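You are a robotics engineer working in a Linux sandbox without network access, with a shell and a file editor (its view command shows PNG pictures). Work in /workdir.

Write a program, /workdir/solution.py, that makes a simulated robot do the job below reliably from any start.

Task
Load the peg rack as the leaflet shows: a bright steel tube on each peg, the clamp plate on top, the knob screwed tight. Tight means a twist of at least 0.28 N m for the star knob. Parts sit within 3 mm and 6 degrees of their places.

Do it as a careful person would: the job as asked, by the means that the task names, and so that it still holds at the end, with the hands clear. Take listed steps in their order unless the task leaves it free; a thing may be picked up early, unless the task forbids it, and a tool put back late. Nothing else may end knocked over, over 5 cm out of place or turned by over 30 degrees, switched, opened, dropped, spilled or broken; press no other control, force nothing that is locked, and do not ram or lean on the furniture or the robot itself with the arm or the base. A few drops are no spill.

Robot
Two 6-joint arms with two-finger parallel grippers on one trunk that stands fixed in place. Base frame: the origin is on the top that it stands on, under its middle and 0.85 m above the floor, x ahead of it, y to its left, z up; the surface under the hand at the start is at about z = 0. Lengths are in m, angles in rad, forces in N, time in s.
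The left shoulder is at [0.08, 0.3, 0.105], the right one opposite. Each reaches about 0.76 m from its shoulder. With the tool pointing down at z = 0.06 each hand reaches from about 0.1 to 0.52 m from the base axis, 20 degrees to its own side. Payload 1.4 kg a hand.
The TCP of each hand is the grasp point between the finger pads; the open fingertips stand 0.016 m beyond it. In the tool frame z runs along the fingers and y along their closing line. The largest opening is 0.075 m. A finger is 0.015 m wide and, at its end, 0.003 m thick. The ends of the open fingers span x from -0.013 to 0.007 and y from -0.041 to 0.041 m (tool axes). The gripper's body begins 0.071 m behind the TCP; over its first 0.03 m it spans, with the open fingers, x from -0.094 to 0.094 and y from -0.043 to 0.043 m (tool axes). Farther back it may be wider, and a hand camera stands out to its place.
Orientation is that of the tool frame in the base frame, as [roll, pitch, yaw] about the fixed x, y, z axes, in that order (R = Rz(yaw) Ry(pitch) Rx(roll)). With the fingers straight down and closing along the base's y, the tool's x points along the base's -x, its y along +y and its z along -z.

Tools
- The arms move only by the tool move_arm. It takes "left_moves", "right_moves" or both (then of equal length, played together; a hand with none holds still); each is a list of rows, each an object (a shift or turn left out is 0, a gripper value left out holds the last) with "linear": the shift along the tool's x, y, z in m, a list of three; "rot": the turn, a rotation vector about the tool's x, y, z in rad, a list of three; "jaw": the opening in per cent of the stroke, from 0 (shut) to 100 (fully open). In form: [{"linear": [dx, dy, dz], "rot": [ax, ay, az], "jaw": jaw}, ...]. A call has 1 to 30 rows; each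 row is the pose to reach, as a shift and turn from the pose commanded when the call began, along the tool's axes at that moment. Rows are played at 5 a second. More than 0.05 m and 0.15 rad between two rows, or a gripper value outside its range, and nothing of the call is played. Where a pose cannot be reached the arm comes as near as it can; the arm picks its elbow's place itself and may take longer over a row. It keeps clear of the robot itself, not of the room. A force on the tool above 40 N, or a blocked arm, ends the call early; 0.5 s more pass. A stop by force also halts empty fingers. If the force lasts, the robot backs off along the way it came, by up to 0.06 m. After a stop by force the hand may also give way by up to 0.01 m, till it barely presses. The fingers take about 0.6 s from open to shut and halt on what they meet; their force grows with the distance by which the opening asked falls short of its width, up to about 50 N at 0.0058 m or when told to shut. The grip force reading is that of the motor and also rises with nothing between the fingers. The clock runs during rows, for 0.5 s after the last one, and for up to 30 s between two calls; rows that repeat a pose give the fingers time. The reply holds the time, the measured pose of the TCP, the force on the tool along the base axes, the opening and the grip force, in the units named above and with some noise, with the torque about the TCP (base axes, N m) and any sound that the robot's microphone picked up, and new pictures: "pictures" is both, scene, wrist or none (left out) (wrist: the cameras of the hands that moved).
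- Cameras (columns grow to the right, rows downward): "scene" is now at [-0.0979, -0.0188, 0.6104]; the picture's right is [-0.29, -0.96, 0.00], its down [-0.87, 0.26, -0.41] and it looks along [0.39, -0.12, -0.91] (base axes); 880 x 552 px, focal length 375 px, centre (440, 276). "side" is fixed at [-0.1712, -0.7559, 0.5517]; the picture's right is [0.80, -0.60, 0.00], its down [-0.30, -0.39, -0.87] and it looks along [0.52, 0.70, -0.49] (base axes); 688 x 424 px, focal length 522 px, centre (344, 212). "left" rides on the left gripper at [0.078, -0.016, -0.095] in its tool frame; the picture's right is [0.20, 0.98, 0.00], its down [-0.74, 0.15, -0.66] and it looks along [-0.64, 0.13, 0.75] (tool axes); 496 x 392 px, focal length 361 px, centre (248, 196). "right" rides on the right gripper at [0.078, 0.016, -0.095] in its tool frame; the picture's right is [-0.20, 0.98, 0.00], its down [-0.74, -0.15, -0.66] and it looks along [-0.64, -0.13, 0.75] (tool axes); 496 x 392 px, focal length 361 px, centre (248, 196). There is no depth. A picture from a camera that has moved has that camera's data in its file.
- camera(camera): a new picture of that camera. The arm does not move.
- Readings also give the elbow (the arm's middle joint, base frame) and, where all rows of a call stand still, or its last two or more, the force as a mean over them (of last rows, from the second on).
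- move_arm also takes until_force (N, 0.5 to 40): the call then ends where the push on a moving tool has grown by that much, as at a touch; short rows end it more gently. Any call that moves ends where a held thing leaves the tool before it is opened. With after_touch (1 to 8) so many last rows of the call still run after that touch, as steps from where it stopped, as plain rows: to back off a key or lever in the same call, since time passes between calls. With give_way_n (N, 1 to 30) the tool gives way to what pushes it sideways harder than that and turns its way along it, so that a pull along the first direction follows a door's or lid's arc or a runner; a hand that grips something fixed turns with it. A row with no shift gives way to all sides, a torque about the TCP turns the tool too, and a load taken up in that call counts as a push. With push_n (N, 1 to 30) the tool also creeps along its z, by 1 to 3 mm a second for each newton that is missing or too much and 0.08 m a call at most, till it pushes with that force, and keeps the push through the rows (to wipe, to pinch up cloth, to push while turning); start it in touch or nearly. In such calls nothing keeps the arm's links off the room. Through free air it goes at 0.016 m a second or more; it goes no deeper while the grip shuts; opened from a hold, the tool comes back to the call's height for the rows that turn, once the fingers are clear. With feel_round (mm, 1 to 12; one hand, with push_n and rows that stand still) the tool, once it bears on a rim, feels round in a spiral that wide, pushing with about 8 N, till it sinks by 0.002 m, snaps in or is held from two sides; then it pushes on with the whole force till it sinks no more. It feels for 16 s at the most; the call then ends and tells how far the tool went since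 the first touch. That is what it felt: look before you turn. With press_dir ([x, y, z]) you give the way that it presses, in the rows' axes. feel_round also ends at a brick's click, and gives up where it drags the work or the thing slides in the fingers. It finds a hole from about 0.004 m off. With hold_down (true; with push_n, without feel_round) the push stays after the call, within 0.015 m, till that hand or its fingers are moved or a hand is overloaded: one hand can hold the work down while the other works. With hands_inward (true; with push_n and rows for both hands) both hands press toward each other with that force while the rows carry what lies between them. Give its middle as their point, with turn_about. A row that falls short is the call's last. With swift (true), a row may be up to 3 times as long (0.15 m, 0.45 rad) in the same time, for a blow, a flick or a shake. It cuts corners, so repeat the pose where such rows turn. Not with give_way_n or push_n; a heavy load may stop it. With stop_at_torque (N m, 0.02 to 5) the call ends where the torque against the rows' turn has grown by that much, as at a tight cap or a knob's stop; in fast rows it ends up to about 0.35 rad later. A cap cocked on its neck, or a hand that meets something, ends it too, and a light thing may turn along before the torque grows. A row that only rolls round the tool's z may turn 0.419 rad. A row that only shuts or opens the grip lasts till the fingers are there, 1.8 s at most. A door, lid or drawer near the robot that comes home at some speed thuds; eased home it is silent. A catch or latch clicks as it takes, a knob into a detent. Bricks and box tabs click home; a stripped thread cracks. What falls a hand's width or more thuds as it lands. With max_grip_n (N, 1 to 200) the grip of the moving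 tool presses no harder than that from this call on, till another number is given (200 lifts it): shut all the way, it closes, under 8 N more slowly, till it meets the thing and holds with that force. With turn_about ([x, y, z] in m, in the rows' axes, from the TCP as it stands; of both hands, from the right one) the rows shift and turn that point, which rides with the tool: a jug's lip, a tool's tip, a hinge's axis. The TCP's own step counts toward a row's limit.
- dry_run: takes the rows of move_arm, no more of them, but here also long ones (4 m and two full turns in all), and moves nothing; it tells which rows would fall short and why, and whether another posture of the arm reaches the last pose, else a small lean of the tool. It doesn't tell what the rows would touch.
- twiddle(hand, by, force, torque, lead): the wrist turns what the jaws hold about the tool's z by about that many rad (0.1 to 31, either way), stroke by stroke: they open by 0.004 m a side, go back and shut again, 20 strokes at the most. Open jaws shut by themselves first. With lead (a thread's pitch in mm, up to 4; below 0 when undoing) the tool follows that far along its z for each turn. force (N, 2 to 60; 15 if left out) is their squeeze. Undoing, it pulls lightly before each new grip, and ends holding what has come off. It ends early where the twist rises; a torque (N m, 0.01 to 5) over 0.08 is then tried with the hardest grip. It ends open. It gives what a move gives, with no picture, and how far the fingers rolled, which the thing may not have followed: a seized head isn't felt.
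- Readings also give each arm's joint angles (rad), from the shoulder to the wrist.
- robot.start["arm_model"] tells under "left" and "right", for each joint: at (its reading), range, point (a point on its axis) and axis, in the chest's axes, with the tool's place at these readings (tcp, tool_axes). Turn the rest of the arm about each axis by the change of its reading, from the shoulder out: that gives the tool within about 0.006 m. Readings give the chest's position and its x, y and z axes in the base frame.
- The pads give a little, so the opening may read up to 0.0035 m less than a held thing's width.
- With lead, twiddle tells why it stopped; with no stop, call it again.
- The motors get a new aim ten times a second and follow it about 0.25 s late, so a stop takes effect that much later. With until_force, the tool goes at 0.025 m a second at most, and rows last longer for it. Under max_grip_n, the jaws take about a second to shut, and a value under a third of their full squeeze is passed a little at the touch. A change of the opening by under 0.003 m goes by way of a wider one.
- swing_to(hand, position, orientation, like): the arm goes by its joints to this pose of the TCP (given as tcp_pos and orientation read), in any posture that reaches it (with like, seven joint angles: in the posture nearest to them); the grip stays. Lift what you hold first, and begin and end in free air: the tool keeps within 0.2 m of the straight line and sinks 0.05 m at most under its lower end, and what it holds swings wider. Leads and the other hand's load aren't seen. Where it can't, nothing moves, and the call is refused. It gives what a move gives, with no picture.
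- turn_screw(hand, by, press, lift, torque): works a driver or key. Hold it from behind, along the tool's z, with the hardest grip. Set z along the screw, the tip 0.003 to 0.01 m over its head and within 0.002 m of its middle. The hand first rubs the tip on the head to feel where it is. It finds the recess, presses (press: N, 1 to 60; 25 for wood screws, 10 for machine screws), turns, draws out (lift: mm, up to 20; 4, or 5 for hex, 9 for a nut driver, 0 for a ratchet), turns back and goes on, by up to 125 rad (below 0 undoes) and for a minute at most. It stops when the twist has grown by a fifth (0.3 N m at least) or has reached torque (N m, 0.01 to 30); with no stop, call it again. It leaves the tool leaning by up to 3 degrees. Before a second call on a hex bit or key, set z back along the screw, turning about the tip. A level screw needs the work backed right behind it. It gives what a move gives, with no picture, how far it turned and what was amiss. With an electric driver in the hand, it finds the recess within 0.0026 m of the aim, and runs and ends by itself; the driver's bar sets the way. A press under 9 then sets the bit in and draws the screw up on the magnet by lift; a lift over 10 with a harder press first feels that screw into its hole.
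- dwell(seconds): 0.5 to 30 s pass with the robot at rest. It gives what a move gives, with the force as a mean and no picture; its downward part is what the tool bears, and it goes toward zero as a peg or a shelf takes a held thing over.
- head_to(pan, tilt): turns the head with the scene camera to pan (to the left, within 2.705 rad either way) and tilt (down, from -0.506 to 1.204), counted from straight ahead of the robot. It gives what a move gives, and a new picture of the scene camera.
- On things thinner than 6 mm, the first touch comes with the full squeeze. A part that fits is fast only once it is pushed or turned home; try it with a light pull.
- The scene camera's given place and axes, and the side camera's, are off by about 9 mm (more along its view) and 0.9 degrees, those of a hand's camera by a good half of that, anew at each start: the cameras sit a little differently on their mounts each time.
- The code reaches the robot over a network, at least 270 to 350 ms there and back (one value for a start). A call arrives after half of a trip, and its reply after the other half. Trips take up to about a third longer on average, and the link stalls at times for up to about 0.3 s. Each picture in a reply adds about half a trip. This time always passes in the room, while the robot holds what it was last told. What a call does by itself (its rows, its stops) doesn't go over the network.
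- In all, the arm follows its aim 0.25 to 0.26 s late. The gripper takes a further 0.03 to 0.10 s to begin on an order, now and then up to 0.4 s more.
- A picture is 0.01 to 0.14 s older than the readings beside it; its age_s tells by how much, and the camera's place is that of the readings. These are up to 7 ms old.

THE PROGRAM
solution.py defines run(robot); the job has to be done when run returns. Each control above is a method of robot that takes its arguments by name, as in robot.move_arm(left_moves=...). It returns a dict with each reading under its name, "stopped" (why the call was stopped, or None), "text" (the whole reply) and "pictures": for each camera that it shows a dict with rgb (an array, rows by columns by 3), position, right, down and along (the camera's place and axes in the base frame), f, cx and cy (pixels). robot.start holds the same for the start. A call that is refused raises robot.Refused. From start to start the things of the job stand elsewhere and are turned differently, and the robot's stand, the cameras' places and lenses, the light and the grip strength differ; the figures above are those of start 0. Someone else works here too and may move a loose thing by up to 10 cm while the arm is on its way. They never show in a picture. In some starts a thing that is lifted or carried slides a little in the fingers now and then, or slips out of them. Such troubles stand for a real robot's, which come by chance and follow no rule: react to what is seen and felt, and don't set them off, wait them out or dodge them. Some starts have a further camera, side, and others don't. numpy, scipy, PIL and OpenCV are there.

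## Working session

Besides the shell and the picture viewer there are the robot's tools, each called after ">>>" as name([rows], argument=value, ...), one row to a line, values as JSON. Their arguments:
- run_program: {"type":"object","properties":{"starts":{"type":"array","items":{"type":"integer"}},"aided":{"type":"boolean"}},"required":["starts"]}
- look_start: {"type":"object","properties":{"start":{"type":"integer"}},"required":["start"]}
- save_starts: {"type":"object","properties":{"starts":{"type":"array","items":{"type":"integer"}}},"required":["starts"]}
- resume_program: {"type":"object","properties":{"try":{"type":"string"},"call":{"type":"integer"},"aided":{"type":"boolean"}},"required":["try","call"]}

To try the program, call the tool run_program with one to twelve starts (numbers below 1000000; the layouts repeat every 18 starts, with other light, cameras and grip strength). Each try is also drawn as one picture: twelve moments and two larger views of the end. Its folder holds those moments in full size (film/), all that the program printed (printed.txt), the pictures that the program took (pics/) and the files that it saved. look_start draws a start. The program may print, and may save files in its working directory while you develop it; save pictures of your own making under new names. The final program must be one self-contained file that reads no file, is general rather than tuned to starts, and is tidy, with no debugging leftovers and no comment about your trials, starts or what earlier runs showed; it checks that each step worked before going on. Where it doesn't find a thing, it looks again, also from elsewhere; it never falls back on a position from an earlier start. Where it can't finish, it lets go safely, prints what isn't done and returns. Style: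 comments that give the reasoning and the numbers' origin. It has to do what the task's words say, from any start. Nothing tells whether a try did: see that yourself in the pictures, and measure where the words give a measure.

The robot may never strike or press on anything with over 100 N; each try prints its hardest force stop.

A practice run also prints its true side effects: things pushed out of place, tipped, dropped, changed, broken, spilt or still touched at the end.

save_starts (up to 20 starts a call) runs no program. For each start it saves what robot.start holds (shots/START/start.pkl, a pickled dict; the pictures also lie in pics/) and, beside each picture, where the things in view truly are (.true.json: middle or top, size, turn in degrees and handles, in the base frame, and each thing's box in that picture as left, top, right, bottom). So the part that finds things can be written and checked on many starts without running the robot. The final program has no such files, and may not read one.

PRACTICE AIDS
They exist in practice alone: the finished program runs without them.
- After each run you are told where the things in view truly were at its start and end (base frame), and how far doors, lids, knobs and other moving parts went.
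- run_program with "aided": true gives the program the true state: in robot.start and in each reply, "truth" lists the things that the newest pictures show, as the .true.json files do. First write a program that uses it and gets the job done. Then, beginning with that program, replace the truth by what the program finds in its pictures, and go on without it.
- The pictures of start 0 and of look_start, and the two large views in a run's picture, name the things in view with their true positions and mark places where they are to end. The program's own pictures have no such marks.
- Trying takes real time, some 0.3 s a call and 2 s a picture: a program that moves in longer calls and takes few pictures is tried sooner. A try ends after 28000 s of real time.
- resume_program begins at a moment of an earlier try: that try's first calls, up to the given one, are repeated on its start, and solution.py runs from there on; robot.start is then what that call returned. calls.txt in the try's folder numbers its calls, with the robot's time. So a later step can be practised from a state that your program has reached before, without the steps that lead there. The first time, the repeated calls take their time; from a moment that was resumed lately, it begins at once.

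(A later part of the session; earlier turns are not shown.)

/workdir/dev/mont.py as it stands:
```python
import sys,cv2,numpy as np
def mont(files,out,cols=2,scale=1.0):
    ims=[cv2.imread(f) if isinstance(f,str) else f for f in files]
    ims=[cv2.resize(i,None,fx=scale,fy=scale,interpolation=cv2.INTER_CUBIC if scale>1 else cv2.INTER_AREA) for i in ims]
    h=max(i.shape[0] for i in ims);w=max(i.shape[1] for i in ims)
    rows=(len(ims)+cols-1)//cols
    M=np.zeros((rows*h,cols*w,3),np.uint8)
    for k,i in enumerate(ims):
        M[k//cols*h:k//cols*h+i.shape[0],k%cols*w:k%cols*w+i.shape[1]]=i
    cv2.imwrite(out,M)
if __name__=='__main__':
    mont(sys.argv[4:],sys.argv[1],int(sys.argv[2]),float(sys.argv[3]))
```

>>> run_program(starts=[18,19,20,21,22,25,27,28,29,31,32,34], aided=true)

```text
start 18: the program ran to its end; ended at 1410 s after 410 calls; force stops 0; side effects: none; picture: runs/024_start18/film.png
truly, at the start (base frame, m): bright tube middle [0.406, 0.294, 0.016], turned 98.0 degrees; bright tube middle [0.349, 0.134, 0.042], turned 24.0 degrees; bright tube middle [0.404, 0.192, 0.03], turned -31.0 degrees; bright tube middle [0.136, -0.126, 0.03], turned -39.0 degrees; bright tube middle [0.253, 0.265, 0.042], turned -19.0 degrees; bright tube middle [0.173, 0.014, 0.03], turned -85.0 degrees; clamp plate middle [0.275, -0.2, 0.031], turned -70.0 degrees; star knob middle [0.163, -0.373, 0.016], turned 125.0 degrees; black cylinder middle [0.461, -0.136, 0.059], turned 58.0 degrees; black cylinder middle [0.41, -0.083, 0.059], turned 21.0 degrees; black cylinder middle [0.512, -0.081, 0.059], turned 95.0 degrees; emergency stop button middle [0.287, 0.536, 0.145], slid to 0.0 (shut 0.0, open 0.005); black cylinder middle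 [0.563, 0.078, 0.059], turned -90.0 degrees; black cylinder middle [0.46, -0.03, 0.059], turned -16.0 degrees; black cylinder middle [0.509, 0.024, 0.059], turned -53.0 degrees; bath rack leaflet middle [0.707, -0.264, 0.133], turned -92.0 degrees
truly, at the end (base frame, m): bright tube middle [0.275, 0.019, 0.052], turned -45.0 degrees; bright tube middle [0.318, -0.056, 0.052], turned 35.0 degrees; bright tube middle [0.317, -0.006, 0.052], turned -60.0 degrees; bright tube middle [0.274, -0.081, 0.052], turned -59.0 degrees; bright tube middle [0.23, -0.055, 0.052], turned -64.0 degrees; bright tube middle [0.231, -0.005, 0.052], turned -96.0 degrees; clamp plate middle [0.274, -0.03, 0.091], turned -30.0 degrees; star knob middle [0.274, -0.031, 0.126], turned 144.0 degrees
truly, parts that move: emergency stop button slides from 0 (shut) to 5 (open) mm: 0 at the start, 0 to 0 on the way, 0 at the end; loose back film margin turns from -100 (shut) to 100 (open) degrees: -0 at the start, -0 to -0 on the way, -0 at the end; loose front film margin turns from -100 (shut) to 100 (open) degrees: 0.1 at the start, 0.1 to 0.1 on the way, 0.1 at the end
Setback: the tube is not where it was seen
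Setback: the tube does not rest as it seemed to
Setback: the tube does not stay where it is
The rack is loaded and the knob is tight.

start 19: the program ran to its end; ended at 1429 s after 350 calls; force stops 0; side effects: none; picture: runs/024_start19/film.png
truly, at the start (base frame, m): bright tube middle [0.381, 0.001, 0.03], turned -71.0 degrees; bright tube middle [0.293, 0.035, 0.042], turned 124.0 degrees; bright tube middle [0.142, -0.05, 0.03], turned 128.0 degrees; bright tube middle [0.148, 0.094, 0.016], turned -155.0 degrees; bright tube middle [0.413, 0.139, 0.03], turned 81.0 degrees; bright tube middle [0.224, 0.209, 0.03], turned 171.0 degrees; clamp plate middle [0.275, -0.3, 0.031], turned -70.0 degrees; star knob middle [0.139, -0.389, 0.016], turned -56.0 degrees; black cylinder middle [0.461, -0.236, 0.059], turned 58.0 degrees; loose back film margin middle [0.423, 0.401, 0.169], turned to -0.0 degrees (shut -100.0, open 100.0); black cylinder middle [0.41, -0.183, 0.059], turned 21.0 degrees; black cylinder middle [0.512, -0.181, 0.059], turned 95.0 degrees; emergency stop button middle [0.287, 0.436, 0.145], slid to 0.0 (shut 0.0, open 0.005); wooden dowel middle [0.323, 0.44, 0.049], turned -55.0 degrees; black cylinder middle [0.46, -0.13, 0.059], turned -16.0 degrees; teach pendant middle [0.379, 0.522, 0.101], turned -90.0 degrees
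truly, at the end (base frame, m): bright tube middle [0.231, -0.105, 0.052], turned -99.0 degrees; bright tube middle [0.274, -0.18, 0.052], turned 95.0 degrees; bright tube middle [0.275, -0.08, 0.052], turned 180.0 degrees; bright tube middle [0.319, -0.155, 0.052], turned 67.0 degrees; bright tube middle [0.231, -0.155, 0.052], turned 11.0 degrees; bright tube middle [0.319, -0.105, 0.052], turned 141.0 degrees; clamp plate middle [0.275, -0.13, 0.091], turned -30.0 degrees; star knob middle [0.141, -0.391, 0.016], turned -57.0 degrees
truly, parts that move: loose back film margin turns from -100 (shut) to 100 (open) degrees: -0 at the start, -0 to -0 on the way, -0 at the end; emergency stop button slides from 0 (shut) to 5 (open) mm: 0 at the start, 0 to 0 on the way, 0 at the end; loose front film margin turns from -100 (shut) to 100 (open) degrees: 0.1 at the start, 0.1 to 0.1 on the way, 0.1 at the end
Setback: the right camera does not make out both rack and tube
Setback: the tube does not go on
Setback: the right camera does not make out both rack and tube
Setback: the fingers are held up on their way round the clamp plate
Setback: the star knob does not rest as it seemed to
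Setback: the right arm was stopped: it does not follow its rows
Setback: the right camera does not make out both rack and star knob
Setback: the star knob does not rest as it seemed to
Not done: the knob is not tight. Not on the rack: 1 star knob

start 20: the program ran to its end; ended at 1207 s after 240 calls; force stops 0; side effects: cylinder tipped; cylinder tipped; cylinder was pushed out of place; cylinder was pushed out of place; picture: runs/024_start20/film.png
truly, at the start (base frame, m): bright tube middle [0.357, 0.02, 0.016], turned 92.0 degrees; bright tube middle [0.325, 0.161, 0.03], turned 47.0 degrees; bright tube middle [0.263, 0.021, 0.042], turned 66.0 degrees; bright tube middle [0.25, 0.237, 0.03], turned 39.0 degrees; bright tube middle [0.175, -0.017, 0.042], turned 134.0 degrees; bright tube middle [0.128, 0.053, 0.03], turned -16.0 degrees; clamp plate middle [0.262, -0.292, 0.031], turned 6.0 degrees; star knob middle [0.232, -0.413, 0.028], turned 12.0 degrees; black cylinder middle [0.411, -0.236, 0.059], turned 58.0 degrees; black cylinder middle [0.36, -0.183, 0.059], turned 21.0 degrees; black cylinder middle [0.462, -0.181, 0.059], turned 95.0 degrees; black cylinder middle [0.41, -0.13, 0.059], turned -16.0 degrees; peg rack middle [0.225, -0.13, 0.069], turned -90.0 degrees; green kit board middle [0.225, -0.13, 0.006], turned -90.0 degrees; red fixture board middle [0.428, 0.494, 0.072], turned -88.0 degrees; teach pendant middle [0.329, 0.522, 0.101], turned -90.0 degrees
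truly, at the end (base frame, m): bright tube middle [0.266, 0.06, 0.028], turned 143.0 degrees; bright tube middle [0.352, 0.147, 0.016], turned 119.0 degrees; bright tube middle [0.224, -0.18, 0.052], turned 36.0 degrees; bright tube middle [0.268, -0.105, 0.052], turned -164.0 degrees; bright tube middle [0.225, -0.08, 0.052], turned 115.0 degrees; bright tube middle [0.181, -0.105, 0.052], turned -36.0 degrees; clamp plate middle [0.262, -0.292, 0.031], turned 6.0 degrees; star knob middle [0.232, -0.413, 0.028], turned 12.0 degrees
truly, parts that move: loose back film margin turns from -100 (shut) to 100 (open) degrees: -0 at the start, -0 to -0 on the way, -0 at the end; loose front film margin turns from -100 (shut) to 100 (open) degrees: 0.1 at the start, 0.1 to 0.1 on the way, 0.1 at the end
Setback: the tube is not where it was seen
Setback: the left camera does not make out both rack and tube
Setback: the tube does not go on
Setback: the tube is not where it was seen
Setback: the tube is not where it was seen
Setback: the fingers are held up on their way round the tube
Setback: the fingers are held up on their way round the tube
Setback: the fingers are held up on their way round the tube
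Not done: the knob is not tight. Not on the rack: 2 tube, 1 clamp plate, 1 star knob

start 21: the program ran to its end; ended at 1265 s after 281 calls; force stops 0; side effects: none; picture: runs/024_start21/film.png
truly, at the start (base frame, m): bright tube middle [0.136, 0.185, 0.016], turned -92.0 degrees; bright tube middle [0.191, 0.327, 0.016], turned 14.0 degrees; bright tube middle [0.284, 0.188, 0.042], turned -152.0 degrees; bright tube middle [0.401, 0.205, 0.03], turned -139.0 degrees; bright tube middle [0.153, 0.117, 0.03], turned 20.0 degrees; bright tube middle [0.389, 0.145, 0.03], turned 4.0 degrees; clamp plate middle [0.318, -0.203, 0.031], turned 177.0 degrees; star knob middle [0.186, -0.358, 0.016], turned 135.0 degrees; black cylinder middle [0.461, -0.136, 0.059], turned 58.0 degrees; black cylinder middle [0.41, -0.083, 0.059], turned 21.0 degrees; black cylinder middle [0.512, -0.081, 0.059], turned 95.0 degrees; emergency stop button middle [0.287, 0.536, 0.145], slid to 0.0 (shut 0.0, open 0.005); black cylinder middle [0.563, 0.078, 0.059], turned -90.0 degrees; black cylinder middle [0.46, -0.03, 0.059], turned -16.0 degrees; black cylinder middle [0.509, 0.024, 0.059], turned -53.0 degrees; peg rack middle [0.275, -0.03, 0.069], turned -90.0 degrees
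truly, at the end (base frame, m): bright tube middle [0.319, -0.055, 0.052], turned 70.0 degrees; bright tube middle [0.319, -0.005, 0.052], turned -90.0 degrees; bright tube middle [0.231, -0.055, 0.052], turned 167.0 degrees; bright tube middle [0.231, -0.005, 0.052], turned -180.0 degrees; bright tube middle [0.275, -0.08, 0.052], turned 135.0 degrees; bright tube middle [0.275, 0.02, 0.052], turned -27.0 degrees; clamp plate middle [0.318, -0.203, 0.031], turned 177.0 degrees; star knob middle [0.186, -0.358, 0.016], turned 135.0 degrees
truly, parts that move: emergency stop button slides from 0 (shut) to 5 (open) mm: 0 at the start, 0 to 0 on the way, 0 at the end; loose back film margin turns from -100 (shut) to 100 (open) degrees: -0 at the start, -0.4 to -0 on the way, -0.4 at the end; loose front film margin turns from -100 (shut) to 100 (open) degrees: 0.1 at the start, -12.7 to 0.1 on the way, -12.7 at the end; control box main switch turns from 0 (shut) to 90 (open) degrees: 0 at the start, 0 to 0 on the way, 0 at the end; blue reset key slides from 0 (shut) to 2 (open) mm: -0 at the start, -0 to -0 on the way, -0 at the end
Setback: the right arm was stopped: stopped in row 10 (right hand): the held thing left the tool; the commanded pose is now the measured one
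Setback: the left arm was stopped: stopped in row 1 (left hand): the held thing left the tool; the commanded pose is now the measured one
Setback: the left arm was stopped: stopped in row 9 (left hand): the held thing left the tool; the commanded pose is now the measured one
Setback: the right hand is held up
Setback: the right hand is held up
Setback: the right hand is held up
Setback: the right hand is held up
Setback: the right hand is held up
Not done: the knob is not tight. Not on the rack: 1 clamp plate, 1 star knob

start 22: the program ran to its end; ended at 1424 s after 434 calls; force stops 0; side effects: none; picture: runs/024_start22/film.png
truly, at the start (base frame, m): bright tube middle [0.387, 0.138, 0.03], turned -143.0 degrees; bright tube middle [0.136, -0.158, 0.03], turned 171.0 degrees; bright tube middle [0.38, 0.241, 0.03], turned 115.0 degrees; bright tube middle [0.146, 0.053, 0.016], turned 97.0 degrees; bright tube middle [0.397, -0.054, 0.03], turned 17.0 degrees; bright tube middle [0.33, 0.047, 0.042], turned -89.0 degrees; clamp plate middle [0.328, -0.384, 0.026], turned -90.0 degrees; star knob middle [0.178, -0.387, 0.019], turned 42.0 degrees; black cylinder middle [0.461, -0.186, 0.059], turned 58.0 degrees; black cylinder middle [0.41, -0.133, 0.059], turned 21.0 degrees; black cylinder middle [0.512, -0.131, 0.059], turned 95.0 degrees; emergency stop button middle [0.287, 0.486, 0.145], slid to 0.0 (shut 0.0, open 0.005); black cylinder middle [0.46, -0.08, 0.059], turned -16.0 degrees; peg rack middle [0.275, -0.08, 0.069], turned -90.0 degrees; teach pendant middle [0.379, 0.572, 0.101], turned -90.0 degrees; green kit board middle [0.275, -0.08, 0.006], turned -90.0 degrees
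truly, at the end (base frame, m): bright tube middle [0.231, -0.055, 0.052], turned 179.0 degrees; bright tube middle [0.273, -0.131, 0.052], turned 139.0 degrees; bright tube middle [0.317, -0.056, 0.052], turned 73.0 degrees; bright tube middle [0.317, -0.107, 0.052], turned -125.0 degrees; bright tube middle [0.23, -0.105, 0.052], turned 136.0 degrees; bright tube middle [0.275, -0.031, 0.052], turned -101.0 degrees; clamp plate middle [0.273, -0.081, 0.091], turned -31.0 degrees; star knob middle [0.274, -0.081, 0.126], turned 170.0 degrees
truly, parts that move: emergency stop button slides from 0 (shut) to 5 (open) mm: 0 at the start, 0 to 0 on the way, 0 at the end; loose back film margin turns from -100 (shut) to 100 (open) degrees: -0 at the start, -0 to -0 on the way, -0 at the end
Setback: the right arm was stopped: it does not follow its rows
Setback: the right arm was stopped: it does not follow its rows
The rack is loaded and the knob is tight.

start 25: the program ran to its end; ended at 1217 s after 242 calls; force stops 1, the hardest at 40 N; side effects: none; picture: runs/024_start25/film.png
truly, at the start (base frame, m): bright tube middle [0.354, 0.161, 0.016], turned -87.0 degrees; bright tube middle [0.265, 0.313, 0.042], turned 8.0 degrees; bright tube middle [0.301, 0.377, 0.03], turned -32.0 degrees; bright tube middle [0.108, -0.105, 0.03], turned -49.0 degrees; bright tube middle [0.112, 0.155, 0.016], turned 101.0 degrees; bright tube middle [0.101, 0.092, 0.03], turned -114.0 degrees; clamp plate middle [0.225, -0.15, 0.031], turned -70.0 degrees; star knob middle [0.182, -0.33, 0.016], turned 72.0 degrees; black cylinder middle [0.513, 0.128, 0.059], turned -90.0 degrees; black cylinder middle [0.411, -0.086, 0.059], turned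 58.0 degrees; black cylinder middle [0.459, 0.074, 0.059], turned -53.0 degrees; bath rack leaflet middle [0.646, -0.218, 0.133], turned -93.0 degrees; black cylinder middle [0.36, -0.033, 0.059], turned 21.0 degrees; black cylinder middle [0.462, -0.031, 0.059], turned 95.0 degrees; black cylinder middle [0.41, 0.02, 0.059], turned -16.0 degrees; wooden dowel middle [0.273, 0.59, 0.049], turned -55.0 degrees
truly, at the end (base frame, m): bright tube middle [0.181, -0.005, 0.052], turned 7.0 degrees; bright tube middle [0.224, 0.07, 0.052], turned -52.0 degrees; bright tube middle [0.268, 0.045, 0.052], turned 7.0 degrees; bright tube middle [0.224, -0.03, 0.052], turned -78.0 degrees; bright tube middle [0.112, 0.155, 0.016], turned 101.0 degrees; bright tube middle [0.181, 0.045, 0.052], turned -101.0 degrees; clamp plate middle [0.225, -0.15, 0.031], turned -70.0 degrees; star knob middle [0.182, -0.33, 0.016], turned 72.0 degrees
truly, parts that move: loose back film margin turns from -100 (shut) to 100 (open) degrees: -0 at the start, -0 to -0 on the way, -0 at the end; emergency stop button slides from 0 (shut) to 5 (open) mm: 0 at the start, 0 to 0 on the way, 0 at the end; loose front film margin turns from -100 (shut) to 100 (open) degrees: 0.1 at the start, 0.1 to 0.1 on the way, 0.1 at the end
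Setback: the tube does not go on
Setback: the tube is not where it was seen
Setback: the tube is not where it was seen
Setback: no hand can bring the tube to the rack
Setback: the tube is not where it was seen
Setback: the left arm was stopped: stopped in row 2 (left hand): the force on the tool passed its limit at 40 N (the readings are from after the stop); the commanded pose is now the measured one
Setback: no hand can bring the tube to the rack
Setback: no hand can bring the tube to the rack
Setback: the tube is not where it was seen
Not done: the knob is not tight. Not on the rack: 1 tube, 1 clamp plate, 1 star knob

start 27: the program ran to its end; ended at 752 s after 136 calls; force stops 0; side effects: none; picture: runs/024_start27/film.png
truly, at the start (base frame, m): bright tube middle [0.405, -0.211, 0.03], turned -23.0 degrees; bright tube middle [0.333, -0.074, 0.016], turned -177.0 degrees; bright tube middle [0.224, -0.077, 0.03], turned -28.0 degrees; bright tube middle [0.389, -0.391, 0.03], turned 19.0 degrees; bright tube middle [0.142, -0.184, 0.03], turned 40.0 degrees; bright tube middle [0.175, -0.275, 0.03], turned 149.0 degrees; clamp plate middle [0.165, -0.595, 0.026], turned 95.0 degrees; star knob middle [0.287, -0.77, 0.021], turned 8.0 degrees; teach pendant middle [0.379, 0.222, 0.101], turned -90.0 degrees; black cylinder middle [0.509, -0.376, 0.059], turned -53.0 degrees; loose front film margin middle [0.283, 0.211, 0.072], turned to 0.1 degrees (shut -100.0, open 100.0); black cylinder middle [0.46, -0.43, 0.059], turned -16.0 degrees; black cylinder middle [0.563, -0.322, 0.059], turned -90.0 degrees; red fixture board middle [0.478, 0.194, 0.072], turned -88.0 degrees; emergency stop button middle [0.287, 0.136, 0.145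], slid to 0.0 (shut 0.0, open 0.005); loose back film margin middle [0.423, 0.101, 0.169], turned to -0.0 degrees (shut -100.0, open 100.0)
truly, at the end (base frame, m): bright tube middle [0.318, -0.454, 0.052], turned -65.0 degrees; bright tube middle [0.333, -0.074, 0.016], turned -177.0 degrees; bright tube middle [0.275, -0.48, 0.052], turned -110.0 degrees; bright tube middle [0.318, -0.404, 0.052], turned 9.0 degrees; bright tube middle [0.275, -0.38, 0.052], turned 10.0 degrees; bright tube middle [0.232, -0.404, 0.052], turned 70.0 degrees; clamp plate middle [0.165, -0.595, 0.026], turned 95.0 degrees; star knob middle [0.287, -0.77, 0.021], turned 8.0 degrees
truly, parts that move: loose front film margin turns from -100 (shut) to 100 (open) degrees: 0.1 at the start, 0.1 to 0.1 on the way, 0.1 at the end; emergency stop button slides from 0 (shut) to 5 (open) mm: 0 at the start, 0 to 0 on the way, 0 at the end; loose back film margin turns from -100 (shut) to 100 (open) degrees: -0 at the start, -0 to -0 on the way, -0 at the end
Setback: the tube is not where it was seen
Setback: the tube is not where it was seen
Setback: no hand can bring the tube to the rack
Setback: the tube is not where it was seen
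Setback: no hand can bring the tube to the rack
Setback: no hand can bring the tube to the rack
Setback: no hand can bring the tube to the rack
Setback: no hand can bring the tube to the rack
Not done: the knob is not tight. Not on the rack: 1 tube, 1 clamp plate, 1 star knob

start 28: the program ran to its end; ended at 938 s after 181 calls; force stops 0; side effects: none; picture: runs/024_start28/film.png
truly, at the start (base frame, m): bright tube middle [0.218, -0.094, 0.03], turned 84.0 degrees; bright tube middle [0.281, -0.563, 0.042], turned 13.0 degrees; bright tube middle [0.162, -0.145, 0.03], turned -62.0 degrees; bright tube middle [0.407, -0.318, 0.016], turned -91.0 degrees; bright tube middle [0.396, -0.146, 0.016], turned -7.0 degrees; bright tube middle [0.416, -0.192, 0.03], turned 132.0 degrees; clamp plate middle [0.168, -0.605, 0.027], turned -175.0 degrees; star knob middle [0.298, -0.776, 0.016], turned 101.0 degrees; teach pendant middle [0.379, 0.222, 0.101], turned -90.0 degrees; black cylinder middle [0.509, -0.376, 0.059], turned -53.0 degrees; loose front film margin middle [0.283, 0.211, 0.072], turned to 0.1 degrees (shut -100.0, open 100.0); black cylinder middle [0.46, -0.43, 0.059], turned -16.0 degrees; red fixture board middle [0.478, 0.194, 0.072], turned -88.0 degrees; black cylinder middle [0.563, -0.322, 0.059], turned -90.0 degrees; emergency stop button middle [0.287, 0.136, 0.145], slid to 0.0 (shut 0.0, open 0.005); loose back film margin middle [0.423, 0.101, 0.169], turned to -0.0 degrees (shut -100.0, open 100.0)
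truly, at the end (base frame, m): bright tube middle [0.274, -0.38, 0.052], turned 14.0 degrees; bright tube middle [0.274, -0.48, 0.052], turned 23.0 degrees; bright tube middle [0.231, -0.455, 0.052], turned -151.0 degrees; bright tube middle [0.407, -0.318, 0.016], turned -91.0 degrees; bright tube middle [0.231, -0.405, 0.052], turned 0.0 degrees; bright tube middle [0.318, -0.405, 0.052], turned 33.0 degrees; clamp plate middle [0.168, -0.605, 0.027], turned -175.0 degrees; star knob middle [0.298, -0.776, 0.016], turned 101.0 degrees
truly, parts that move: loose front film margin turns from -100 (shut) to 100 (open) degrees: 0.1 at the start, 0.1 to 0.1 on the way, 0.1 at the end; emergency stop button slides from 0 (shut) to 5 (open) mm: 0 at the start, 0 to 0 on the way, 0 at the end; loose back film margin turns from -100 (shut) to 100 (open) degrees: -0 at the start, -0 to -0 on the way, -0 at the end
Setback: the tube is not where it was seen
Setback: the tube is not where it was seen
Setback: the tube is not where it was seen
Setback: the tube is not where it was seen
Setback: the tube is not where it was seen
Setback: the tube is not where it was seen
Setback: the tube is not where it was seen
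Setback: no hand can bring the tube to the rack
Not done: the knob is not tight. Not on the rack: 1 tube, 1 clamp plate, 1 star knob

start 29: the program ran to its end; ended at 846 s after 154 calls; force stops 0; side effects: none; picture: runs/024_start29/film.png
truly, at the start (base frame, m): bright tube middle [0.403, 0.071, 0.03], turned 7.0 degrees; bright tube middle [0.167, 0.306, 0.016], turned 43.0 degrees; bright tube middle [0.142, 0.217, 0.03], turned 28.0 degrees; bright tube middle [0.295, 0.333, 0.016], turned 4.0 degrees; bright tube middle [0.407, 0.265, 0.03], turned -66.0 degrees; bright tube middle [0.167, 0.127, 0.03], turned 158.0 degrees; clamp plate middle [0.312, -0.199, 0.031], turned -178.0 degrees; star knob middle [0.166, -0.095, 0.016], turned 173.0 degrees; black cylinder middle [0.461, -0.136, 0.059], turned 58.0 degrees; loose back film margin middle [0.423, 0.501, 0.169], turned to -0.0 degrees (shut -100.0, open 100.0); black cylinder middle [0.41, -0.083, 0.059], turned 21.0 degrees; black cylinder middle [0.512, -0.081, 0.059], turned 95.0 degrees; emergency stop button middle [0.287, 0.536, 0.145], slid to 0.0 (shut 0.0, open 0.005); black cylinder middle [0.563, 0.078, 0.059], turned -90.0 degrees; black cylinder middle [0.46, -0.03, 0.059], turned -16.0 degrees; black cylinder middle [0.509, 0.024, 0.059], turned -53.0 degrees
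truly, at the end (base frame, m): bright tube middle [0.318, -0.005, 0.052], turned -10.0 degrees; bright tube middle [0.167, 0.306, 0.016], turned 43.0 degrees; bright tube middle [0.275, -0.08, 0.052], turned -3.0 degrees; bright tube middle [0.275, 0.02, 0.052], turned -71.0 degrees; bright tube middle [0.232, -0.004, 0.052], turned -126.0 degrees; bright tube middle [0.232, -0.055, 0.052], turned 158.0 degrees; clamp plate middle [0.312, -0.199, 0.031], turned -178.0 degrees; star knob middle [0.166, -0.095, 0.016], turned 173.0 degrees
truly, parts that move: loose back film margin turns from -100 (shut) to 100 (open) degrees: -0 at the start, -0 to -0 on the way, -0 at the end; emergency stop button slides from 0 (shut) to 5 (open) mm: 0 at the start, 0 to 0 on the way, 0 at the end; loose front film margin turns from -100 (shut) to 100 (open) degrees: 0.1 at the start, 0.1 to 0.1 on the way, 0.1 at the end
Setback: no hand can bring the tube to the rack
Setback: no hand can bring the tube to the rack
Setback: no hand can bring the tube to the rack
Setback: no hand can bring the tube to the rack
Setback: no hand can bring the tube to the rack
Setback: no hand can bring the tube to the rack
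Setback: no hand can bring the tube to the rack
Setback: no hand can bring the tube to the rack
Not done: the knob is not tight. Not on the rack: 1 tube, 1 clamp plate, 1 star knob

start 31: the program ran to its end; ended at 1287 s after 391 calls; force stops 0; side effects: none; picture: runs/024_start31/film.png
truly, at the start (base frame, m): bright tube middle [0.373, 0.134, 0.03], turned 149.0 degrees; bright tube middle [0.163, -0.271, 0.03], turned -56.0 degrees; bright tube middle [0.416, 0.004, 0.03], turned 12.0 degrees; bright tube middle [0.151, 0.019, 0.016], turned 93.0 degrees; bright tube middle [0.208, 0.228, 0.03], turned -3.0 degrees; bright tube middle [0.299, 0.231, 0.03], turned -177.0 degrees; clamp plate middle [0.328, -0.375, 0.031], turned 150.0 degrees; star knob middle [0.142, -0.134, 0.016], turned 46.0 degrees; black cylinder middle [0.461, -0.236, 0.059], turned 58.0 degrees; loose back film margin middle [0.423, 0.401, 0.169], turned to -0.0 degrees (shut -100.0, open 100.0); black cylinder middle [0.41, -0.183, 0.059], turned 21.0 degrees; black cylinder middle [0.512, -0.181, 0.059], turned 95.0 degrees; wooden dowel middle [0.323, 0.44, 0.049], turned -55.0 degrees; emergency stop button middle [0.287, 0.436, 0.145], slid to 0.0 (shut 0.0, open 0.005); black cylinder middle [0.46, -0.13, 0.059], turned -16.0 degrees; teach pendant middle [0.379, 0.522, 0.101], turned -90.0 degrees
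truly, at the end (base frame, m): bright tube middle [0.231, -0.105, 0.052], turned 90.0 degrees; bright tube middle [0.23, -0.155, 0.052], turned 35.0 degrees; bright tube middle [0.274, -0.081, 0.052], turned -18.0 degrees; bright tube middle [0.317, -0.107, 0.052], turned -90.0 degrees; bright tube middle [0.316, -0.156, 0.052], turned -173.0 degrees; bright tube middle [0.273, -0.18, 0.052], turned 112.0 degrees; clamp plate middle [0.273, -0.13, 0.091], turned -151.0 degrees; star knob middle [0.273, -0.131, 0.126], turned -32.0 degrees
truly, parts that move: loose back film margin turns from -100 (shut) to 100 (open) degrees: -0 at the start, -0 to -0 on the way, -0 at the end; emergency stop button slides from 0 (shut) to 5 (open) mm: 0 at the start, 0 to 0 on the way, 0 at the end; loose front film margin turns from -100 (shut) to 100 (open) degrees: 0.1 at the start, 0.1 to 0.1 on the way, 0.1 at the end; control box main switch turns from 0 (shut) to 90 (open) degrees: 0 at the start, 0 to 0 on the way, 0 at the end
The rack is loaded and the knob is tight.

start 32: the program ran to its end; ended at 777 s after 137 calls; force stops 0; side effects: none; picture: runs/024_start32/film.png
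truly, at the start (base frame, m): bright tube middle [0.161, 0.185, 0.042], turned 16.0 degrees; bright tube middle [0.363, 0.209, 0.03], turned -57.0 degrees; bright tube middle [0.128, 0.176, 0.03], turned 161.0 degrees; bright tube middle [0.27, 0.439, 0.016], turned 179.0 degrees; bright tube middle [0.175, 0.406, 0.03], turned -100.0 degrees; bright tube middle [0.302, 0.315, 0.042], turned 2.0 degrees; clamp plate middle [0.278, -0.239, 0.026], turned 87.0 degrees; star knob middle [0.111, -0.106, 0.016], turned 10.0 degrees; black cylinder middle [0.513, 0.178, 0.059], turned -90.0 degrees; black cylinder middle [0.459, 0.124, 0.059], turned -53.0 degrees; black cylinder middle [0.41, 0.07, 0.059], turned -16.0 degrees; black cylinder middle [0.411, -0.036, 0.059], turned 58.0 degrees; black cylinder middle [0.36, 0.017, 0.059], turned 21.0 degrees; black cylinder middle [0.462, 0.019, 0.059], turned 95.0 degrees; peg rack middle [0.225, 0.07, 0.069], turned -90.0 degrees; green kit board middle [0.225, 0.07, 0.006], turned -90.0 degrees
truly, at the end (base frame, m): bright tube middle [0.181, 0.045, 0.052], turned -108.0 degrees; bright tube middle [0.268, 0.045, 0.052], turned -37.0 degrees; bright tube middle [0.225, 0.12, 0.052], turned 173.0 degrees; bright tube middle [0.27, 0.439, 0.016], turned 179.0 degrees; bright tube middle [0.181, 0.095, 0.052], turned 163.0 degrees; bright tube middle [0.269, 0.095, 0.052], turned -46.0 degrees; clamp plate middle [0.278, -0.239, 0.026], turned 87.0 degrees; star knob middle [0.111, -0.106, 0.016], turned 10.0 degrees
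truly, parts that move: loose back film margin turns from -100 (shut) to 100 (open) degrees: -0 at the start, -0 to -0 on the way, -0 at the end; emergency stop button slides from 0 (shut) to 5 (open) mm: 0 at the start, 0 to 0 on the way, 0 at the end; loose front film margin turns from -100 (shut) to 100 (open) degrees: 0.1 at the start, 0.1 to 0.1 on the way, 0.1 at the end
Setback: the tube is not where it was seen
Setback: the tube is not where it was seen
Setback: no hand can bring the tube to the rack
Setback: no hand can bring the tube to the rack
Setback: no hand can bring the tube to the rack
Setback: no hand can bring the tube to the rack
Setback: no hand can bring the tube to the rack
Setback: no hand can bring the tube to the rack
Not done: the knob is not tight. Not on the rack: 1 tube, 1 clamp plate, 1 star knob

start 34: the program ran to its end; ended at 956 s after 171 calls; force stops 0; side effects: none; picture: runs/024_start34/film.png
truly, at the start (base frame, m): bright tube middle [0.289, 0.227, 0.042], turned 162.0 degrees; bright tube middle [0.168, -0.064, 0.03], turned 10.0 degrees; bright tube middle [0.14, -0.013, 0.03], turned 178.0 degrees; bright tube middle [0.152, 0.087, 0.016], turned 89.0 degrees; bright tube middle [0.262, 0.17, 0.042], turned -151.0 degrees; bright tube middle [0.219, 0.263, 0.042], turned -95.0 degrees; clamp plate middle [0.33, -0.208, 0.031], turned 89.0 degrees; star knob middle [0.196, -0.198, 0.028], turned -19.0 degrees; black cylinder middle [0.461, -0.136, 0.059], turned 58.0 degrees; loose back film margin middle [0.423, 0.501, 0.169], turned to -0.0 degrees (shut -100.0, open 100.0); black cylinder middle [0.41, -0.083, 0.059], turned 21.0 degrees; black cylinder middle [0.512, -0.081, 0.059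], turned 95.0 degrees; emergency stop button middle [0.287, 0.536, 0.145], slid to 0.0 (shut 0.0, open 0.005); black cylinder middle [0.563, 0.078, 0.059], turned -90.0 degrees; black cylinder middle [0.46, -0.03, 0.059], turned -16.0 degrees; black cylinder middle [0.509, 0.024, 0.059], turned -53.0 degrees
truly, at the end (base frame, m): bright tube middle [0.318, -0.005, 0.052], turned 131.0 degrees; bright tube middle [0.07, -0.057, 0.03], turned 10.0 degrees; bright tube middle [0.232, -0.055, 0.052], turned 158.0 degrees; bright tube middle [0.274, -0.08, 0.052], turned -148.0 degrees; bright tube middle [0.275, 0.02, 0.052], turned -172.0 degrees; bright tube middle [0.232, -0.004, 0.052], turned -155.0 degrees; clamp plate middle [0.33, -0.208, 0.031], turned 89.0 degrees; star knob middle [0.196, -0.198, 0.028], turned -20.0 degrees
truly, parts that move: loose back film margin turns from -100 (shut) to 100 (open) degrees: -0 at the start, -0 to -0 on the way, -0 at the end; emergency stop button slides from 0 (shut) to 5 (open) mm: 0 at the start, 0 to 0 on the way, 0 at the end; loose front film margin turns from -100 (shut) to 100 (open) degrees: 0.1 at the start, 0.1 to 0.1 on the way, 0.1 at the end
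Setback: the tube is not where it was seen
Setback: the tube is not where it was seen
Setback: the tube is not where it was seen
Setback: no hand can bring the tube to the rack
Setback: no hand can bring the tube to the rack
Setback: no hand can bring the tube to the rack
Setback: no hand can bring the tube to the rack
Setback: no hand can bring the tube to the rack
Not done: the knob is not tight. Not on the rack: 1 tube, 1 clamp plate, 1 star knob
```

```bash
cd /workdir; for s in 19; do dev/L 024_start$s 0 230 | grep -v -E "^[0-9 ]+ (rack|seated)" | cut -c1-200 | awk '/SETBACK/{for(i=(n>7?n-7:0);i<n;i++)print b[i]; print; n=0; print "..."; next}{b[n++]=$0}'; done
```

```text
 13 83 again True [(0.63, array([-1. , -4.5, 0.9]), array([-0. , -0.01, 1. ]))]
 13 83 replan (0.37, 0.35, 0.0, 0) [ 4. 3. 14. 5. -6. 25.]
 14 86 again True [(0.62, array([ 0.9, -2.1, -0.8]), array([-0., -0., 1.]))]
 14 86 replan (0.49, 0.48, 0.0, 0) [ 2. 0. -1. -1. 6. -3.]
 17 93 grip 0.0312 55.2
 19 98 sight right x [ -0.7 1.5 0.4 -10. 2.8 -2.8 -1.7 3.7 -0. -5.6 -4.7 -0. ] n [53 34] [0.25 0.37]
 19 98 sight right x [ 0. 12.4 11.4 34.1 -1.5 1.7 -1.7 3.7 -0. -5.6 -4.7 -0. ] n [190 34] [0.92 0.37]
 19 98 SETBACK the right camera does not make out both rack and tube
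...
 88 334 over [-0.6 0.1 0.3]
 89 336 down 0.012 0.0198 [-1.7 -2.2 -8.2] [2.9, -1.3, 2.5]
 90 338 down -0.004 0.0088 [ -4. -5.6 -19.2] [1.3, -0.7, 2.4]
 91 340 sight left x [ 1.2 -2. 0.4 1.2 1.5 4.4 0.4 0. -0.4 -0.5 -2.3 -0. ] n [260 41] [0.89 0.69]
 92 344 sight left x [ 0.4 -0.1 -0.5 0.7 -0.6 1.2 -0.1 -0. 0.1 -0.5 2. 0. ] n [242 46] [0.91 0.78]
 96 354 over [ 0.1 -0.3 1.5]
 97 356 down 0.012 0.0213 [ 0.1 0.6 -6.7] [-0.7, 0.7, 4.9]
 98 358 SETBACK the tube does not go on
...
129 506 again True [(0.6, array([ 0.5, 19.9, 0. ]), array([0. , 0.01, 1. ]))]
129 506 replan (0.66, 0.61, 0.02, 0) [12. 14. 16. 8. -4. 8.]
131 512 again True [(0.75, array([ 1.3, -3. , 0.6]), array([0.01, 0.02, 1. ]))]
131 512 replan (0.59, 0.53, 0.02, 0) [-3. -2. -0. 13. -5. -4.]
134 518 grip 0.0316 55.1
136 526 sight right x [ -0.4 -0.8 -0.6 2. -0.9 -1.7 0.4 4.6 1. -10.3 -59.6 -0. ] n [17 0 23] [0.12 0. 0.25]
136 526 sight right x [ -0.1 11.8 1.9 0.8 -1.8 27.8 0.4 4.6 1. -10.3 -59.6 -0. ] n [69 0 23] [0.79 0. 0.25]
136 526 SETBACK the right camera does not make out both rack and tube
...
280 1125 down -0.004 0.001 [ -1.9 0.9 -27.1] [-0.4, 2.4, 9.0]
282 1129 sight right x [-1. -0.2 1.6 -2.7 -2.5 0.5 0. 0.1 0.4 -7.2 1.3 0. ] n [38 0 70 0 15 57 99] [0.76 0. 0.82 0. 0.58 0.76 0.77]
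284 1138 PLAN clamp plate right [ 0.281 -0.298 0.033] [-0. 0. 1.] -> True [ 0.28 -0.128 0.091] [0. 0. 1.] (1.06, 0.79, 0.22, 12) [ 0.45 -0.49 2.31 1.22 0.15 -1.78] [ 0.99 -0.23 1.88 1.37 0.13 -1.94]
286 1158 again True [(0.86, array([ 7.7, -6.4, -0.4]), array([ 0.02, -0.02, 1. ]))]
286 1158 replan (1.62, 1.35, 0.22, 12) [ 12. -3. 19. 13. -24. -19.]
288 1163 again True [(0.86, array([-0.4, -2.7, -0.7]), array([ 0.02, -0.02, 1. ]))]
288 1163 replan (1.44, 1.17, 0.22, 12) [ 2. 2. -1. 4. 1. 9.]
290 1168 SETBACK the fingers are held up on their way round the clamp plate
...
307 1234 sight right x [ 1.6 -0.4 0.1 -1.3 3.5 2.5 0. 0.1 0.1 1.3 1.3 -0.9] n [ 20 17 48 0 12 12 46 157] [0.77 0.94 0.79 0. 0.8 0.6 0.98 0.78]
309 1242 over [ 0.3 -0.3 -0. ]
310 1244 down 0.034 0.0343 [ 0.3 -0.7 -15.7] [4.1, 3.8, 2.1]
311 1247 down -0.004 -0.0014 [ -0.2 -0.8 -51.4] [1.7, 2.2, 7.4]
313 1251 sight right x [ 0.1 0.4 -0.2 -1. -0.3 0.3 0.4 0.2 -0.8 0.1 -2.3 -1.7] n [ 23 0 25 0 27 22 27 188] [0.7 0. 0.76 0. 0.79 0.88 0.84 0.87]
315 1259 PLAN star knob right [ 0.148 -0.393 0.019] [-0.3 0.8 0.4] -> False [0.24 0.012 0.031] [-0.9 0. 0.4] (8.32, 2.21, 0.79, 90) [-0.94 0.09 2.09 1.38 0.01 0.28] [ 0.83 0.58 1.37 1.39 -0.44 0.85]
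317 1286 again True [(0.95, array([ 6.9, 5.3, -1.6]), array([0., 0., 1.]))]
317 1286 SETBACK the star knob does not rest as it seemed to
...
321 1300 PLAN star knob right [ 0.155 -0.387 0.017] [0. 0. 1.] -> True [ 0.28 -0.128 0.135] [0. 0. 1.] (2.7, 1.32, 1.26, 0) [-0.57 -0.57 2.38 1.27 -0.04 -0.96] [ 0.7 0.12 1.51 1.45 -0.05 0.04]
322 1310 again True [(0.91, array([-10. , -2.6, -0.1]), array([-0., -0., 1.]))]
322 1310 replan (3.4, 2.02, 1.26, 0) [11. 3. 16. 3. -5. 4.]
323 1313 REPLY move_arm None ["right hand out of reach, approached as far as the arm can: row 6 (row 6: the arm would meet the robot's body; short by 0.004 m and 0.0 rad)"]
324 1314 SETBACK the right arm was stopped: it does not follow its rows
...
328 1326 PLAN star knob right [ 0.145 -0.39 0.017] [-0. -0. 1.] -> True [ 0.28 -0.128 0.135] [0. 0. 1.] (3.18, 1.75, 1.3, 0) [-1.26 -0.55 2.37 1.26 -0.05 0.8 ] [ 0.7 0.12 1.51 1.45 -0.05 0.04]
330 1343 again True [(0.96, array([12.7, 1. , 0.2]), array([0., 0., 1.]))]
330 1343 replan (3.16, 1.73, 1.3, 0) [ 8. 13. 18. -4. 10. -6.]
331 1346 again True [(0.96, array([-0.1, -0.7, 0.2]), array([0., 0., 1.]))]
331 1346 replan (3.02, 1.59, 1.3, 0) [ 0. -0. -1. -2. -1. -1.]
334 1353 grip 0.0408 54.9
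337 1364 sight right x [ 0.3 0.1 -0.6 2. -1.8 -1.2 -5.4 1.5 4.6 1.7 1. -137.6] n [ 23 4 2 0 25 24 28 190 15] [0.55 0.67 0.2 0. 0.66 0.8 0.88 0.89 0.17]
337 1364 SETBACK the right camera does not make out both rack and star knob
...
345 1393 PLAN star knob right [ 0.152 -0.393 0.019] [-0.7 0.6 0.4] -> False [0.24 0.012 0.031] [-0.9 0. 0.4] (10.27, 3.07, 1.06, 90) [-0.82 0.06 2.11 1.36 0.01 -0.07] [ 0.83 0.58 1.37 1.39 -0.44 0.85]
347 1417 again True [(0.95, array([ 2.8, 3.6, -2.6]), array([0., 0., 1.]))]
347 1417 SETBACK the star knob does not rest as it seemed to
...
```

```bash
cd /workdir; grep mount runs/024*/log.txt | sed 's/runs.024_//; s/  */ /g' | cut -c1-120; head -22 runs/024_start19/log.txt | sed 's/  */ /g' | cut -c1-200; rm -f v/m.png; python3 dev/mont.py v/m.png 2 0.7 runs/024_start19/d019_sight.jpg runs/024_start19/d014_again.jpg runs/024_start19/d092_sight.jpg runs/024_start19/d337_sight.jpg
```

```text
start18/log.txt: 0 0 mount left [ 1.8 2.2 -3.1 4.1 1.2 -2.3] [118.] [134]
start18/log.txt: 0 0 mount right [-5. 1.3 5.3 0.9 -2.5 -3.2] [127.] [127]
start19/log.txt: 0 0 mount left [-3.5 3.6 -1.1 2.4 -5.9 -4.9] [110.] [136]
start19/log.txt: 0 0 mount right [ 3.7 1.4 -13.8 -3.2 1.6 0.8] [95.] [136]
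start20/log.txt: 0 0 mount left [ 0. 2.9 15. 1.1 0.9 -3.5] [88.] [123]
start20/log.txt: 0 0 mount right [ 0.9 -4.6 -6.7 4.1 -3.5 -8.3] [104.] [136]
start21/log.txt: 0 0 mount left [-0.7 -0.4 -2.1 0.7 -1.6 -2.7] [127.] [135]
start21/log.txt: 0 0 mount right [-2.6 8.8 0.6 -4.5 -0.4 2.4] [131.] [131]
start22/log.txt: 0 0 mount left [ 3.3 4.1 6.4 -2.8 -0.6 3.7] [115.] [128]
start22/log.txt: 0 0 mount right [ -4.6 8. -11.2 -4.6 -2. 0.5] [133.] [136]
start25/log.txt: 0 0 mount left [ 3.4 -3. 9.3 2.5 2.1 5.4] [114.] [127]
start25/log.txt: 0 0 mount right [-2.9 -2.9 -8.7 1. 1.3 -1.4] [131.] [136]
start27/log.txt: 0 0 mount left [-0.6 2.6 -1.1 -1.3 2.3 4.4] [80.] [135]
start27/log.txt: 0 0 mount right [-0.6 1.9 5.2 -3.8 -1.5 -7.6] [84.] [131]
start28/log.txt: 0 0 mount left [-3.4 3.3 -7. -2.3 -1.2 1.3] [78.] [136]
start28/log.txt: 0 0 mount right [ 3.2 7.2 -13.4 2. 1.9 -1. ] [87.] [136]
start29/log.txt: 0 0 mount left [ 3.6 -1.6 -5.3 -1.2 -0.8 -1.6] [118.] [135]
start29/log.txt: 0 0 mount right [ 1.3 -1.6 -1.5 3.1 -2. -10.6] [135.] [136]
start31/log.txt: 0 0 mount left [ 3.4 0.7 3. 0.4 2.6 -2.9] [111.] [131]
start31/log.txt: 0 0 mount right [ 4.2 -1.7 2.8 0.8 4.6 9.8] [104.] [136]
start32/log.txt: 0 0 mount left [-1.5 -5.3 -1.3 1.4 -1.4 -5.8] [109.] [136]
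start32/log.txt: 0 0 mount right [-2. 6. 8.5 4.1 0.4 0.5] [127.] [129]
start34/log.txt: 0 0 mount left [-4. -2.6 5.4 0.1 -0.6 6.7] [108.] [133]
start34/log.txt: 0 0 mount right [-1.6 2.6 0.1 -1.3 2.4 7.1] [132.] [133]
 0 0 mount left [-3.5 3.6 -1.1 2.4 -5.9 -4.9] [110.] [136]
 0 0 mount right [ 3.7 1.4 -13.8 -3.2 1.6 0.8] [95.] [136]
 6 19 rack [-0. 0.1 0.6] 0.87
 6 19 survey [('stL', array([ 0.148, -0.392, 0.019]), 0.7), ('cl', array([ 0.281, -0.298, 0.033]), 0.87), ('tu', array([0.297, 0.038, 0.042]), 0.74), ('tu', array([0.418, 0.145, 0.029]), 0.72), ('tu',
 6 19 route right 2 0.0411 0.46
 7 52 sight right x [ 2.6 -5.9 28.9 -54.6 -47.4 -50.9 0. 0. 0. 0. 0. 0. ] n [337] [0.94]
 7 52 route right 2 0.0489 0.19
 9 62 sight right x [ 3.1 0.8 -1.1 -17.1 -49.7 -18.3 0. 0. 0. 0. 0. 0. ] n [221] [0.65]
 9 62 route right 2 0.0633 0.18
 11 72 sight right x [ -1.5 -1.3 6.7 -39. -16.6 -22.9 0. 0. 0. 0. 0. 0. ] n [253] [0.73]
 11 72 PLAN tube right [ 0.145 -0.048 0.03 ] [-0. -0. 1.] -> True [ 0.237 -0.103 0.052] [0. 0. 1.] (0.27, 0.25, 0.0, 0) [ 1.36 0.11 1.76 1.24 -0.08 -0.51] [ 0.96 0.07 1.75 1.28 -0.07 -0.57]
 11 72 route right 2 0.0384 0.25
 13 83 again True [(0.63, array([-1. , -4.5, 0.9]), array([-0. , -0.01, 1. ]))]
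 13 83 replan (0.37, 0.35, 0.0, 0) [ 4. 3. 14. 5. -6. 25.]
 14 86 again True [(0.62, array([ 0.9, -2.1, -0.8]), array([-0., -0., 1.]))]
 14 86 replan (0.49, 0.48, 0.0, 0) [ 2. 0. -1. -1. 6. -3.]
 16 91 at 0.056999999999999995 [-0.4 -1. -2. 2.3 -1.2 -2.5]
 17 93 grip 0.0312 55.2
 18 95 route right 2 0.0246 0.15
 19 98 sight right x [ -0.7 1.5 0.4 -10. 2.8 -2.8 -1.7 3.7 -0. -5.6 -4.7 -0. ] n [53 34] [0.25 0.37]
 19 98 sight right x [ 0. 12.4 11.4 34.1 -1.5 1.7 -1.7 3.7 -0. -5.6 -4.7 -0. ] n [190 34] [0.92 0.37]
 19 98 SETBACK the right camera does not make out both rack and tube
```

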